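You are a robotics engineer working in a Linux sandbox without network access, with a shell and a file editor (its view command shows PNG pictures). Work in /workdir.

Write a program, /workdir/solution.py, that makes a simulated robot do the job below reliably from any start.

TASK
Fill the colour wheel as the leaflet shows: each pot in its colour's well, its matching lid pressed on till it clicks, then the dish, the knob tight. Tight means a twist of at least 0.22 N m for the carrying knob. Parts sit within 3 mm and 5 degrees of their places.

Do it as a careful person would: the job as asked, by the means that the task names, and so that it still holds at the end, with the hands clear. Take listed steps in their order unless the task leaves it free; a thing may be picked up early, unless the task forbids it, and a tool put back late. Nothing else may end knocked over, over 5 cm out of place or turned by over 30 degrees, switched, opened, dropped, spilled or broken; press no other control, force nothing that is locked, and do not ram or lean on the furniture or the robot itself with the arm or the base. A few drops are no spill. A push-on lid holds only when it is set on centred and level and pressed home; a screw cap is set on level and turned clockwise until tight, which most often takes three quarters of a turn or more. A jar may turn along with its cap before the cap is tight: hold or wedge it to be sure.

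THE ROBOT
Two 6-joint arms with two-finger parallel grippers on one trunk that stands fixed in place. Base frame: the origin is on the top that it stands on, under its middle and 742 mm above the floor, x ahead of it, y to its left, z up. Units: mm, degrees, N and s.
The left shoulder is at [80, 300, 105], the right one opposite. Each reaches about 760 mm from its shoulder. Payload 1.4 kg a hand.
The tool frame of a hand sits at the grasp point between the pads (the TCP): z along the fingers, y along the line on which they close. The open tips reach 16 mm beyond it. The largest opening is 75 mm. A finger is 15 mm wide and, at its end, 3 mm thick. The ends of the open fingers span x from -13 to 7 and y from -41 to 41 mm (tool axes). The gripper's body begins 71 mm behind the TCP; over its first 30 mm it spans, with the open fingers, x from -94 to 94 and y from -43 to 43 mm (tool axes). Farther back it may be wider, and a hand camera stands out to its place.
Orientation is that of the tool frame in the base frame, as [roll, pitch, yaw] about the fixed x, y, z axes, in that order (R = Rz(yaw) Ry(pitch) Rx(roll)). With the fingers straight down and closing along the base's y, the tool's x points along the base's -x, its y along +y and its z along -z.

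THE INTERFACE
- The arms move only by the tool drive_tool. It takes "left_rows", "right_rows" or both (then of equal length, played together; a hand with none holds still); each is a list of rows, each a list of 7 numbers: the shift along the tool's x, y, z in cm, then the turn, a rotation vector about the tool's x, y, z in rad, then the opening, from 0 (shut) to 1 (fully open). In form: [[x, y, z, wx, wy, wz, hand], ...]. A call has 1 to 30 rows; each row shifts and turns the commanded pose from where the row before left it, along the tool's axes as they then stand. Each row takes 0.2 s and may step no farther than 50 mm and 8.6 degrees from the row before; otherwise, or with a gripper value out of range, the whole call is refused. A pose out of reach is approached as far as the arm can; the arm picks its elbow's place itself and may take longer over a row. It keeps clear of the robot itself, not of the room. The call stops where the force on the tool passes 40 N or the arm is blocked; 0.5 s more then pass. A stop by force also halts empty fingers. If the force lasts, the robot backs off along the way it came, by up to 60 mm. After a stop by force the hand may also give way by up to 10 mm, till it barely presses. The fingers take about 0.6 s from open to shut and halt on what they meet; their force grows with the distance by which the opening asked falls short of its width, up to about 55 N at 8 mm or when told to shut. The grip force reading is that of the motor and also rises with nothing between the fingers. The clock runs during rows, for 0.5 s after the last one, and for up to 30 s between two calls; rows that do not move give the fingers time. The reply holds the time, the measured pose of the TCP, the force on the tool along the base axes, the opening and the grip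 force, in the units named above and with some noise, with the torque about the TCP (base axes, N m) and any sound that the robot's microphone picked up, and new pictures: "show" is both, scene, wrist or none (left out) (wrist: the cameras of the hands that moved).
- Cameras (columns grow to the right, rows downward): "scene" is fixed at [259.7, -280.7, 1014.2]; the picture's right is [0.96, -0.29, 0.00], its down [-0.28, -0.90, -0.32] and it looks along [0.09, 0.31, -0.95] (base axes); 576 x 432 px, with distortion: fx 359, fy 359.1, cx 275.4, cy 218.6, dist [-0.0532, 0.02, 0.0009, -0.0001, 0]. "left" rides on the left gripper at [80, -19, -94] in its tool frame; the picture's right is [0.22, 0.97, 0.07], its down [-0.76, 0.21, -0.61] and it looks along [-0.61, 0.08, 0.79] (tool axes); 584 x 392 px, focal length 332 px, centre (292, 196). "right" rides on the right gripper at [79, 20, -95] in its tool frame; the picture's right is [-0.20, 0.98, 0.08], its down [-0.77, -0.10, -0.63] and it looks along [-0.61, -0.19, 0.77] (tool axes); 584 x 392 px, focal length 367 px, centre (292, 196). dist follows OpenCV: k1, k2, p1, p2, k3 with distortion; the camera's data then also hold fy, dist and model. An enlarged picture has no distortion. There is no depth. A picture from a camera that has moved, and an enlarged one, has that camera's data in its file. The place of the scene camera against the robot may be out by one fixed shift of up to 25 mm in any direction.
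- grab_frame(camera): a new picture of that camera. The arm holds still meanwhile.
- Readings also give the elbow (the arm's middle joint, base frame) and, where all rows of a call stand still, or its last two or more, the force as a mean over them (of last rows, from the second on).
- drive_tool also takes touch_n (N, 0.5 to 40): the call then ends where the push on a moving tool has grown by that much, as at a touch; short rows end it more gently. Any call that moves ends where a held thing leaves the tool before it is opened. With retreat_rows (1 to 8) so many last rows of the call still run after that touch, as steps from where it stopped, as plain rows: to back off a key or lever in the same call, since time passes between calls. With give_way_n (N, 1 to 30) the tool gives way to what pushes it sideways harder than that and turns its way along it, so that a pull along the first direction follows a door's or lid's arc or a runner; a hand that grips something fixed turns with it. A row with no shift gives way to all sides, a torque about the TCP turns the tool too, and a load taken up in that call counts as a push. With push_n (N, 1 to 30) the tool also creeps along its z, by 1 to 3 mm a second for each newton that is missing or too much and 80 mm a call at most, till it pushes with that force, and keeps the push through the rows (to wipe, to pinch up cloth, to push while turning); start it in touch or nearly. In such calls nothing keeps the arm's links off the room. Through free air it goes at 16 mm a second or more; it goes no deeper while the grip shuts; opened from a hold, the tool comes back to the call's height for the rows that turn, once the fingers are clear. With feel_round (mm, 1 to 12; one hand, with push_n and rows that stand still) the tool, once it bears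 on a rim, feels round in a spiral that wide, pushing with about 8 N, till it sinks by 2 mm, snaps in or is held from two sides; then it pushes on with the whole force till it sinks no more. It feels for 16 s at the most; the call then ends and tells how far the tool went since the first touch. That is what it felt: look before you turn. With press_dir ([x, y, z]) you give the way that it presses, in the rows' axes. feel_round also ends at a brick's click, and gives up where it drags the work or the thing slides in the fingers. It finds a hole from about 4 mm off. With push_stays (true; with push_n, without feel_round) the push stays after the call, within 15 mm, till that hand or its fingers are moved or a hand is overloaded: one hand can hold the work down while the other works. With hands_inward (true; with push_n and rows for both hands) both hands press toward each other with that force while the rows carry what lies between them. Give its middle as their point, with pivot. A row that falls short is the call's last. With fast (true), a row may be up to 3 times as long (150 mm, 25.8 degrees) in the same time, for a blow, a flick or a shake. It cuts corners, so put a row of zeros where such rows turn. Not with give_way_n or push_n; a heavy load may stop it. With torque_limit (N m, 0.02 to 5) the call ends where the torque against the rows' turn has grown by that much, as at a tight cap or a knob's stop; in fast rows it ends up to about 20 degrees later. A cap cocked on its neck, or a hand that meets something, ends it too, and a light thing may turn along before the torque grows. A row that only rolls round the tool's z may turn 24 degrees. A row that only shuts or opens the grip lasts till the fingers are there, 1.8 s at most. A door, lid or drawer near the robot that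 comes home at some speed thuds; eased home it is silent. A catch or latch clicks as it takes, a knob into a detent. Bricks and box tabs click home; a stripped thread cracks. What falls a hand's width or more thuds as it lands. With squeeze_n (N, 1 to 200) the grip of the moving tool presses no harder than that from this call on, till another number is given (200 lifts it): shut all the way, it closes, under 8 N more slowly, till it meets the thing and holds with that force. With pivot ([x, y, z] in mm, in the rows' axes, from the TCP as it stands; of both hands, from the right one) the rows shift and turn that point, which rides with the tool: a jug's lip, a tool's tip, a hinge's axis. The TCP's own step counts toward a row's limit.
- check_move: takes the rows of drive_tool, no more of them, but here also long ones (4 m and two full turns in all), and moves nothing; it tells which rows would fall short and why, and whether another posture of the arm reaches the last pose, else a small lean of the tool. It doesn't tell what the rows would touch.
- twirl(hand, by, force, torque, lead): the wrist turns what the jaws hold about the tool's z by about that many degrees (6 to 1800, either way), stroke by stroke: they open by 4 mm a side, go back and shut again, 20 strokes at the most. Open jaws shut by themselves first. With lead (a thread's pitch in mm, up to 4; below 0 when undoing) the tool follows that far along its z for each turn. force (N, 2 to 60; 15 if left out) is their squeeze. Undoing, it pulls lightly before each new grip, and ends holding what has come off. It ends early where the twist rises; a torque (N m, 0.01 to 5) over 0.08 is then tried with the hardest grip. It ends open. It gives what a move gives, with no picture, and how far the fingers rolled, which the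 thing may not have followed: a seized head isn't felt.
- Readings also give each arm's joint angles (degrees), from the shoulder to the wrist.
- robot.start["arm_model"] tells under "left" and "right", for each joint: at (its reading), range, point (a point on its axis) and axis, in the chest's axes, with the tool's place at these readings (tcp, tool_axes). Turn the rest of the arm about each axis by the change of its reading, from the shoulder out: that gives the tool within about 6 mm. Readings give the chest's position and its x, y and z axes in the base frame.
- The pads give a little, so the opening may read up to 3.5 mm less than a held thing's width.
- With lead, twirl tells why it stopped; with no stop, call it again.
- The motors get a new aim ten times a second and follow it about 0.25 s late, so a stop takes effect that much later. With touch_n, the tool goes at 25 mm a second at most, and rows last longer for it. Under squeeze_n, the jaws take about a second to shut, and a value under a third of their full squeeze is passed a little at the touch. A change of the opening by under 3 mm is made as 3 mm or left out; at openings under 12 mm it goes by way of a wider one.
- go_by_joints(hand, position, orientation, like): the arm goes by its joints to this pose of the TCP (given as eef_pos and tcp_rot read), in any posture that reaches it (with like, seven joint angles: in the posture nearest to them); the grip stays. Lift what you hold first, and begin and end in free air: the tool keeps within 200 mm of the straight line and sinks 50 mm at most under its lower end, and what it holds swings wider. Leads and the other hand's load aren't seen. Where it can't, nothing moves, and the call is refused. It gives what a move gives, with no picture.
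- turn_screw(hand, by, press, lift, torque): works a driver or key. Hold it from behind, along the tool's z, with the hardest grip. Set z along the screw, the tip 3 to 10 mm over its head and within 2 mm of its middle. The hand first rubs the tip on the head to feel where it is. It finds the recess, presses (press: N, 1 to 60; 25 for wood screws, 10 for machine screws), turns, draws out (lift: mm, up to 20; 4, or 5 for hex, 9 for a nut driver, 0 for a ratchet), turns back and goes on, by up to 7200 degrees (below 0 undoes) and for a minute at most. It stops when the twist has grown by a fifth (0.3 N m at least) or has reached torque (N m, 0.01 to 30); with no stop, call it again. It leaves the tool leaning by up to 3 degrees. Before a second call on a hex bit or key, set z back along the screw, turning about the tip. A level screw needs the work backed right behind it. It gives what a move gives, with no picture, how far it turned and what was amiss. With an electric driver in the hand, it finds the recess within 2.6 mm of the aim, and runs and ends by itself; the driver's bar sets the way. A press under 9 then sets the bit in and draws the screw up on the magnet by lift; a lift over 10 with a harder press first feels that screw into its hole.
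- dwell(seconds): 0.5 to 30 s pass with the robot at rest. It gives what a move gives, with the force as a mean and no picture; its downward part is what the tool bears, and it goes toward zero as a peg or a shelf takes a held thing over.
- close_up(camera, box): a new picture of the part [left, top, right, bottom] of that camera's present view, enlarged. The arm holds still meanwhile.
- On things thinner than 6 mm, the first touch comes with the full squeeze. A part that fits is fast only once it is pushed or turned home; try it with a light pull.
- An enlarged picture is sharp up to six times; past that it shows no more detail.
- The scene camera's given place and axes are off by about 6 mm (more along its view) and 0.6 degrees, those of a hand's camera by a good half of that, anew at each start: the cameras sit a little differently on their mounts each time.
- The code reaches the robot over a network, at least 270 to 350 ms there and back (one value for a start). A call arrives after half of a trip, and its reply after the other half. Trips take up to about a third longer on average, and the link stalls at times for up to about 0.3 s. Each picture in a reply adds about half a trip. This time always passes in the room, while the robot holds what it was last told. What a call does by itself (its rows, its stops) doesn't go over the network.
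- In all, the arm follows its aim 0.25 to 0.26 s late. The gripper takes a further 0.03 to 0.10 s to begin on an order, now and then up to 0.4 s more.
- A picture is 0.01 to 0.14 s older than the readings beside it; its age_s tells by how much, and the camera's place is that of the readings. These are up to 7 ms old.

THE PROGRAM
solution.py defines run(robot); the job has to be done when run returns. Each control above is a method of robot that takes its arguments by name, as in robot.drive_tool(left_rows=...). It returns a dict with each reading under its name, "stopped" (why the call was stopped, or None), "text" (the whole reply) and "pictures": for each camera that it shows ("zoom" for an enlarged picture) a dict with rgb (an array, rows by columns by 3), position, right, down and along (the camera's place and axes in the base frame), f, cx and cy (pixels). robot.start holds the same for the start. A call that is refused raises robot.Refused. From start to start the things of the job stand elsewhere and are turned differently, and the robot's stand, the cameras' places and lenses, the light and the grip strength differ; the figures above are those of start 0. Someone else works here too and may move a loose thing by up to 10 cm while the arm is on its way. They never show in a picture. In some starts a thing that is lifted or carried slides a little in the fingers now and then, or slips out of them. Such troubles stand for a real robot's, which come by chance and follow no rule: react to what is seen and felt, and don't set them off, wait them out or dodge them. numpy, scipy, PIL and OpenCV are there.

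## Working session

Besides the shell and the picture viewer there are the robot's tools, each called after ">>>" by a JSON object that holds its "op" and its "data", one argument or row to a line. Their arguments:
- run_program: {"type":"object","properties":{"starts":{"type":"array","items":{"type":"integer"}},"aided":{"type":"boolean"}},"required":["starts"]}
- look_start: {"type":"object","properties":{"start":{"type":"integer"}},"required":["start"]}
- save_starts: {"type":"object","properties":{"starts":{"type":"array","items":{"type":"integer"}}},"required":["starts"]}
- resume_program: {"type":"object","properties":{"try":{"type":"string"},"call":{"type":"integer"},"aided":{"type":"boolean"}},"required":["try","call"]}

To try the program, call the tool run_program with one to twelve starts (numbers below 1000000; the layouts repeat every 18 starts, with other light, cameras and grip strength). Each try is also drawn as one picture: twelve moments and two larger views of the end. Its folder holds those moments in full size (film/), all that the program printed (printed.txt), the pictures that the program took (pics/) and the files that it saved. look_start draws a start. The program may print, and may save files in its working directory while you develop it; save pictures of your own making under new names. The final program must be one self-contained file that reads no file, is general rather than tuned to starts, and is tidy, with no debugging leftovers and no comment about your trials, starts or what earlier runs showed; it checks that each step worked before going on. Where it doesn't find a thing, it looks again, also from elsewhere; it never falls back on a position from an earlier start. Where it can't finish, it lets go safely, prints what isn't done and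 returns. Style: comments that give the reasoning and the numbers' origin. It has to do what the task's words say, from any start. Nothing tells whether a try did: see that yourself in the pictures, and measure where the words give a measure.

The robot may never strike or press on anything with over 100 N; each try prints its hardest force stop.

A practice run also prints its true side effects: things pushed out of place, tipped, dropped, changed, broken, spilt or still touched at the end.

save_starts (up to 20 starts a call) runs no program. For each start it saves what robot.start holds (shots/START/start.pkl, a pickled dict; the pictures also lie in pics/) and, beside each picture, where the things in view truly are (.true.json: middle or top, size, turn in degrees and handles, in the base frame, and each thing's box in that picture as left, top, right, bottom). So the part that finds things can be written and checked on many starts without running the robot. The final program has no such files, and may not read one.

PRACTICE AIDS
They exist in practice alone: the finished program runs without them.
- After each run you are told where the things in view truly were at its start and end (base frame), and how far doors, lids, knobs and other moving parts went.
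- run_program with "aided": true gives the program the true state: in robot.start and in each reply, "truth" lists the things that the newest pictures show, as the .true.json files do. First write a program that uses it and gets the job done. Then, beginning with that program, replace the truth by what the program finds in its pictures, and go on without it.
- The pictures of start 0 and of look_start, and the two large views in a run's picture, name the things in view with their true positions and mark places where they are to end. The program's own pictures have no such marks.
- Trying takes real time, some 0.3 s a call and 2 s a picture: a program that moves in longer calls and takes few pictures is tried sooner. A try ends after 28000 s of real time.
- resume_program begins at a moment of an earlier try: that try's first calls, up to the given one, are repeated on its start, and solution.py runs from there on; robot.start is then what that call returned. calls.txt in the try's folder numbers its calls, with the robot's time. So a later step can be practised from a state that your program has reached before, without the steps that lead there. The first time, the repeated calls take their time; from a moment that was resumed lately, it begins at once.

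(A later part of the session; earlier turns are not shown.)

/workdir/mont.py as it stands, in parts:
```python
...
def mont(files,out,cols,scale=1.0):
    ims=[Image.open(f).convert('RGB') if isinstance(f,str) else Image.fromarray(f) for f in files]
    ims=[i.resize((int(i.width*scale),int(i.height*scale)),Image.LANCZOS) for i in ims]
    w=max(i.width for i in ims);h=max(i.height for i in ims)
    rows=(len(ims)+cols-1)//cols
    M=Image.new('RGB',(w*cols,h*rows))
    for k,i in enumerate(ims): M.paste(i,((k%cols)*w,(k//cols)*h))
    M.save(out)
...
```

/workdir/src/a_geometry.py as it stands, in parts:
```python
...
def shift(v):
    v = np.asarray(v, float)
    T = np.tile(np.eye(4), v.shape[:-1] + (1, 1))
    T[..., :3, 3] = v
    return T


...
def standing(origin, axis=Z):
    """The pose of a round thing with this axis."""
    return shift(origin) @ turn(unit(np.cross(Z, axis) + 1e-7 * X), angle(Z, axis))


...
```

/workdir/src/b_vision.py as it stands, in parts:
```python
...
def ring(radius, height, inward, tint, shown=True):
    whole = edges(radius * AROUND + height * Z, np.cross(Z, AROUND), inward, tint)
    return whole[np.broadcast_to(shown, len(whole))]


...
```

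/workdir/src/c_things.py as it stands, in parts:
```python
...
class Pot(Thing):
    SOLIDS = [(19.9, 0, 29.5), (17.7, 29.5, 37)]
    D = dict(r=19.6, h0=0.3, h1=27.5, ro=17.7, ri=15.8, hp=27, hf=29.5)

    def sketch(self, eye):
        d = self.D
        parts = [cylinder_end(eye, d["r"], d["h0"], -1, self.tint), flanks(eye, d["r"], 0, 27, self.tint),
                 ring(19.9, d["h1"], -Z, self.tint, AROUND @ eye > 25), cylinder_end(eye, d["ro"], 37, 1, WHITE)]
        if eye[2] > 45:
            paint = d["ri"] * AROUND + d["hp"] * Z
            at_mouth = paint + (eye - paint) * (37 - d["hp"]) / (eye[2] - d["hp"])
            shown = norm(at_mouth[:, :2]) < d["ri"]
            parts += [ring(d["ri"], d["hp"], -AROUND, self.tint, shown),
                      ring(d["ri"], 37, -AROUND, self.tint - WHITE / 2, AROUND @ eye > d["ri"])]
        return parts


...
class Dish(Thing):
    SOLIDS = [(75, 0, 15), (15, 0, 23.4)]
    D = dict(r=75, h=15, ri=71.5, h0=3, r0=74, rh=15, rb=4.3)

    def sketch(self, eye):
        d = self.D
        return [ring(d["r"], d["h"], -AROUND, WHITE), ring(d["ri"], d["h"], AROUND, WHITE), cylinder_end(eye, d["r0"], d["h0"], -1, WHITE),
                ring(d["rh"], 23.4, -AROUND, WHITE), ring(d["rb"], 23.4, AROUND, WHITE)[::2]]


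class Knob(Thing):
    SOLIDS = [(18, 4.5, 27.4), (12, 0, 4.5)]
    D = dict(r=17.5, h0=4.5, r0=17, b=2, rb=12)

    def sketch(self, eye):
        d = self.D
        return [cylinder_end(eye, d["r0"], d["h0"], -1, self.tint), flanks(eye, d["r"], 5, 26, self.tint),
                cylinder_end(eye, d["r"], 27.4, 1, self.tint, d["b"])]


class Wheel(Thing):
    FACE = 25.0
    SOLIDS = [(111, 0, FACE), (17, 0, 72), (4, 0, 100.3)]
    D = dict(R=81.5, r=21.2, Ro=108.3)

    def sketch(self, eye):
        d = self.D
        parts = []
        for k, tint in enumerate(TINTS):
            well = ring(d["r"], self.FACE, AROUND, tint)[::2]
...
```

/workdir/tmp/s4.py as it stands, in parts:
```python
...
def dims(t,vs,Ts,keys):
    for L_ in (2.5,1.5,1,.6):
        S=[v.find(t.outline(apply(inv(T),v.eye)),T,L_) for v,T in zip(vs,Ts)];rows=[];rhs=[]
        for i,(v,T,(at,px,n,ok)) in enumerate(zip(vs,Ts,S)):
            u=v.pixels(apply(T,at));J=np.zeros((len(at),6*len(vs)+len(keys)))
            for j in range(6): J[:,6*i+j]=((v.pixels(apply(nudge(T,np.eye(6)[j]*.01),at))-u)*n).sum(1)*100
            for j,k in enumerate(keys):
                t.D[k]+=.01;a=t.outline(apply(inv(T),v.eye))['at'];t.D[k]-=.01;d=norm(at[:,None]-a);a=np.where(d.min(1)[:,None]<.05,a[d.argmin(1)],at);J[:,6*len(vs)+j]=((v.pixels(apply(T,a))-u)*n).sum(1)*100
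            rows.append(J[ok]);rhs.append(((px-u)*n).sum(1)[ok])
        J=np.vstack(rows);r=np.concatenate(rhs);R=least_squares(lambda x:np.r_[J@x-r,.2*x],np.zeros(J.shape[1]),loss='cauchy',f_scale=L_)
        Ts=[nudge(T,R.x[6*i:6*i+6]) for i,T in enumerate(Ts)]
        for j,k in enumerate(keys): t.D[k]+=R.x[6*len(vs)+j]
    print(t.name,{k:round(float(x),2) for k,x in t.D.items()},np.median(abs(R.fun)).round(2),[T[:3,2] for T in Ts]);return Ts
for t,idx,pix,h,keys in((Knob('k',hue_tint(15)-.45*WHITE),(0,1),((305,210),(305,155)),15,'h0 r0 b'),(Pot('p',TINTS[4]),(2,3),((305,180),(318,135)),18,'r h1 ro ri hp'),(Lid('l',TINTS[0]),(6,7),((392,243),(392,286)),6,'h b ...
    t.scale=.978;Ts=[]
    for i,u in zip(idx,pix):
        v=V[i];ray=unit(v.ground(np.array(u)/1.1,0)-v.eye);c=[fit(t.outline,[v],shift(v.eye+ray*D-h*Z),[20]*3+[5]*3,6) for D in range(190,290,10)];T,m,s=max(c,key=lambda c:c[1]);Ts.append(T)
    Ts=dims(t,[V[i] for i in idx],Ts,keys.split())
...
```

View /workdir/tmp/a.png

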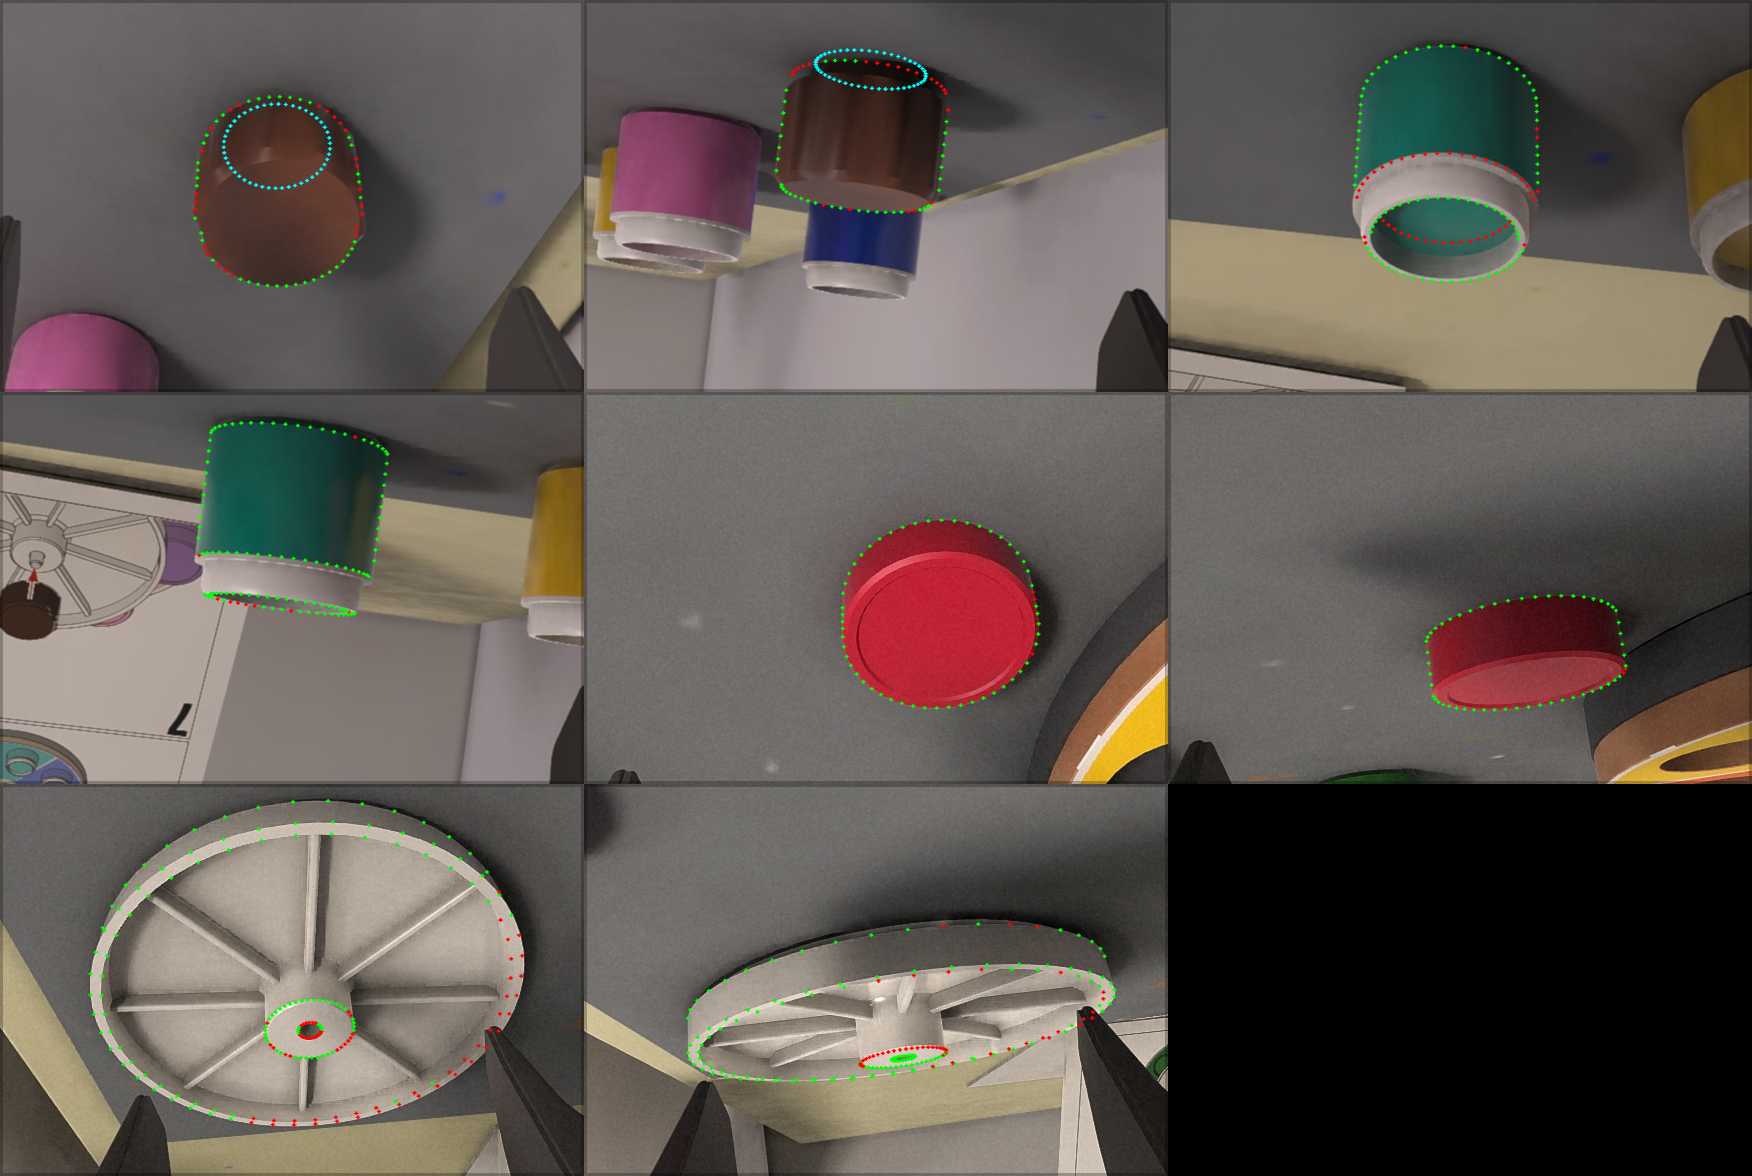

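View /workdir/tmp/b.png

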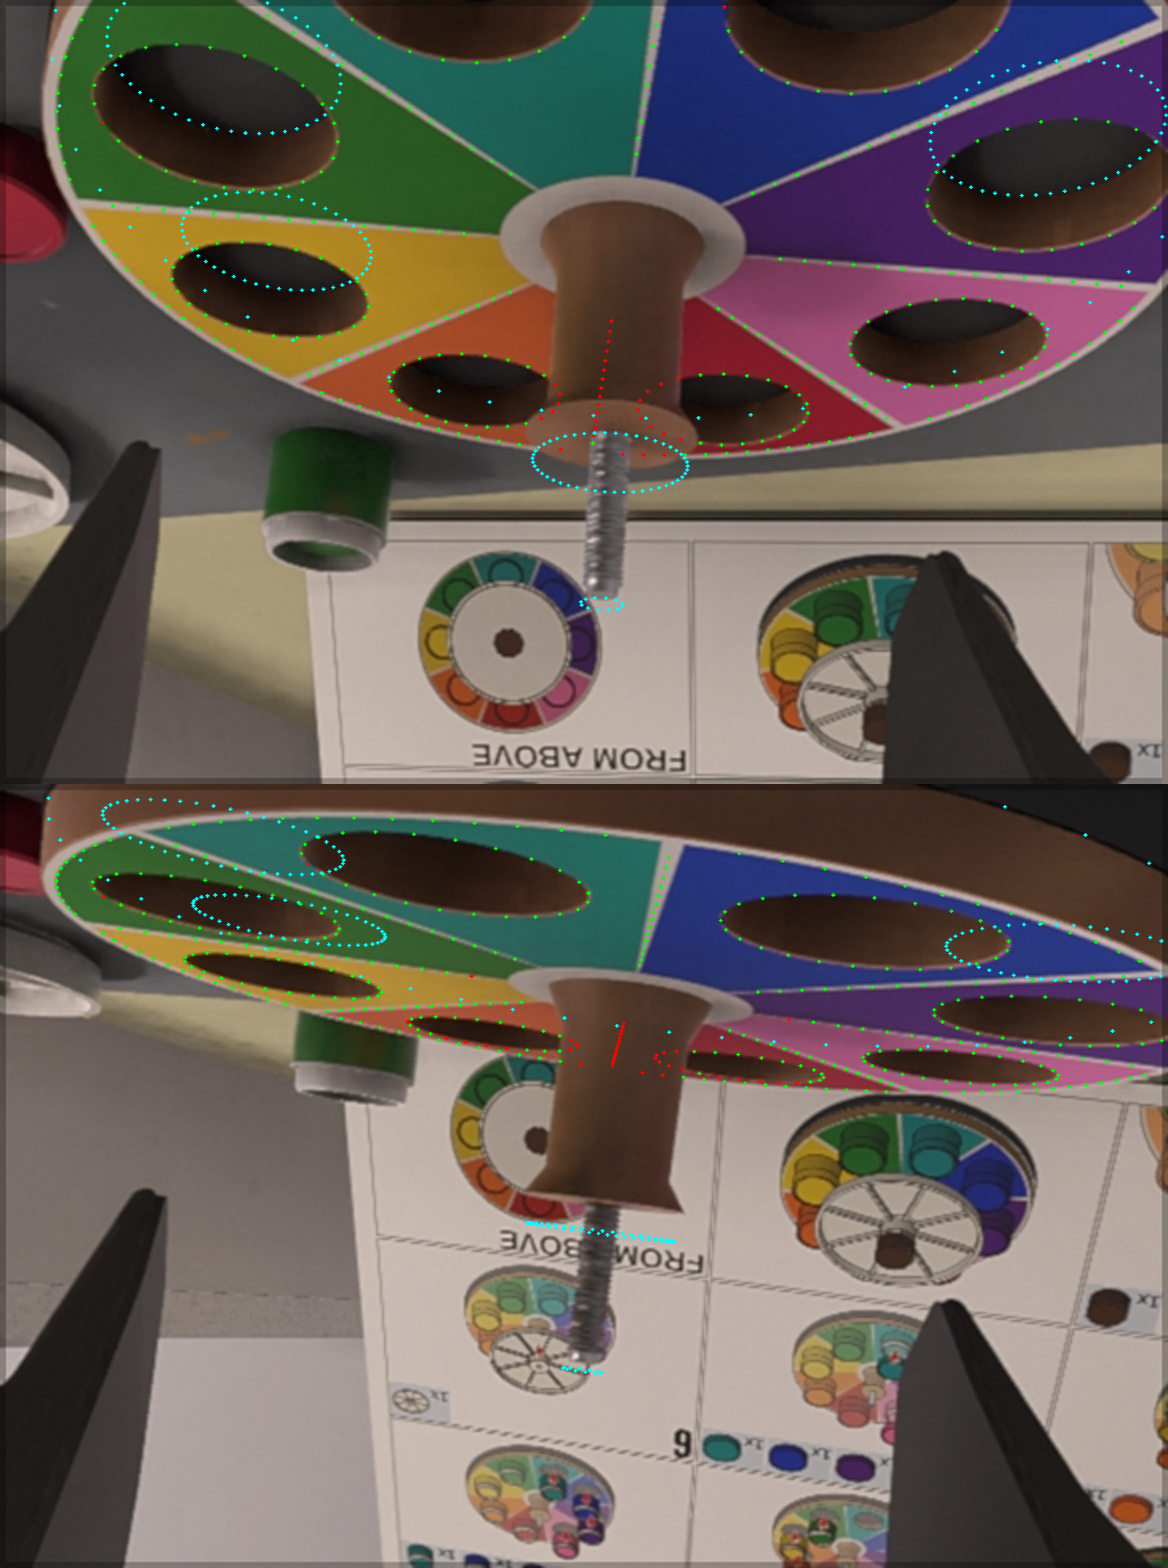

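```bash
cd /workdir && python3 - <<'E'
s=open('src/c_things.py').read()
s=s.replace('D = dict(r=19.6, h0=0.3, h1=27.5, ro=17.7, ri=15.8, hp=27, hf=29.5)','D = dict(r=19.9, h0=1, h1=28.5, ro=17.5, ri=15.8, hp=30, rf=20.3)').replace('ring(19.9, d["h1"]','ring(d["rf"], d["h1"]')
s=s.replace('h0=4.5, r0=17, b=2','h0=6, r0=17, b=1.5').replace('FACE = 25.0','FACE = 26.7').replace('D = dict(r=75, h=15, ri=71.5, h0=3, r0=74, rh=15, rb=4.3)','D = dict(r=75, h=15, ri=71.5, h0=3, r0=74.5, rh=15.5, rb=4.3)')
open('src/c_things.py','w').write(s)
s=open('tmp/s4.py').read()
s=s.replace("'r h1 ro ri hp'","'h0 rf h1 ro ri hp'").replace('(2.5,1.5,1,.6)','(2,1.5,1,1,.6,.6)').replace("shift(v.eye+ray*D-h*Z),[20]*3+[5]*3,6) for D in range(190,290,10)]","standing(v.eye+ray*D-h*Z,np.array([.05,-.01,1] if i<6 else [-.06,-.04,1])),[20]*3+[.3]*3,R) for D in range(190,290,10) for R in(3,8)]")
s=s[:s.index("w=Wheel")]+"mont([o[20:360,80:540] for o in outs[:4]+outs[6:]],'tmp/a.png',3)"
open('tmp/s4.py','w').write(s)
E
./py tmp/s4.py
```

```text
k {'r': 17.5, 'h0': 6.47, 'r0': 17.29, 'b': 1.06, 'rb': 12.0} 0.27 [array([-0.  , -0.02,  1.  ]), array([ 0.05, -0.  ,  1.  ])]
p {'r': 19.9, 'h0': 1.57, 'h1': 28.94, 'ro': 17.1, 'ri': 15.86, 'hp': 31.01, 'rf': 20.02} 0.12 [array([0.06, 0.  , 1.  ]), array([ 0.05, -0.01,  1.  ])]
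l {'r': 21.3, 'h': 11.79, 'b': 0.03} 0.13 [array([-0.04, -0.05,  1.  ]), array([-0.06, -0.07,  1.  ])]
d {'r': 75.0, 'h': 15.78, 'ri': 71.46, 'h0': 4.02, 'r0': 73.97, 'rh': 15.83, 'rb': 4.35} 0.19 [array([-0.06, -0.04,  1.  ]), array([-0.06, -0.04,  1.  ])]
```

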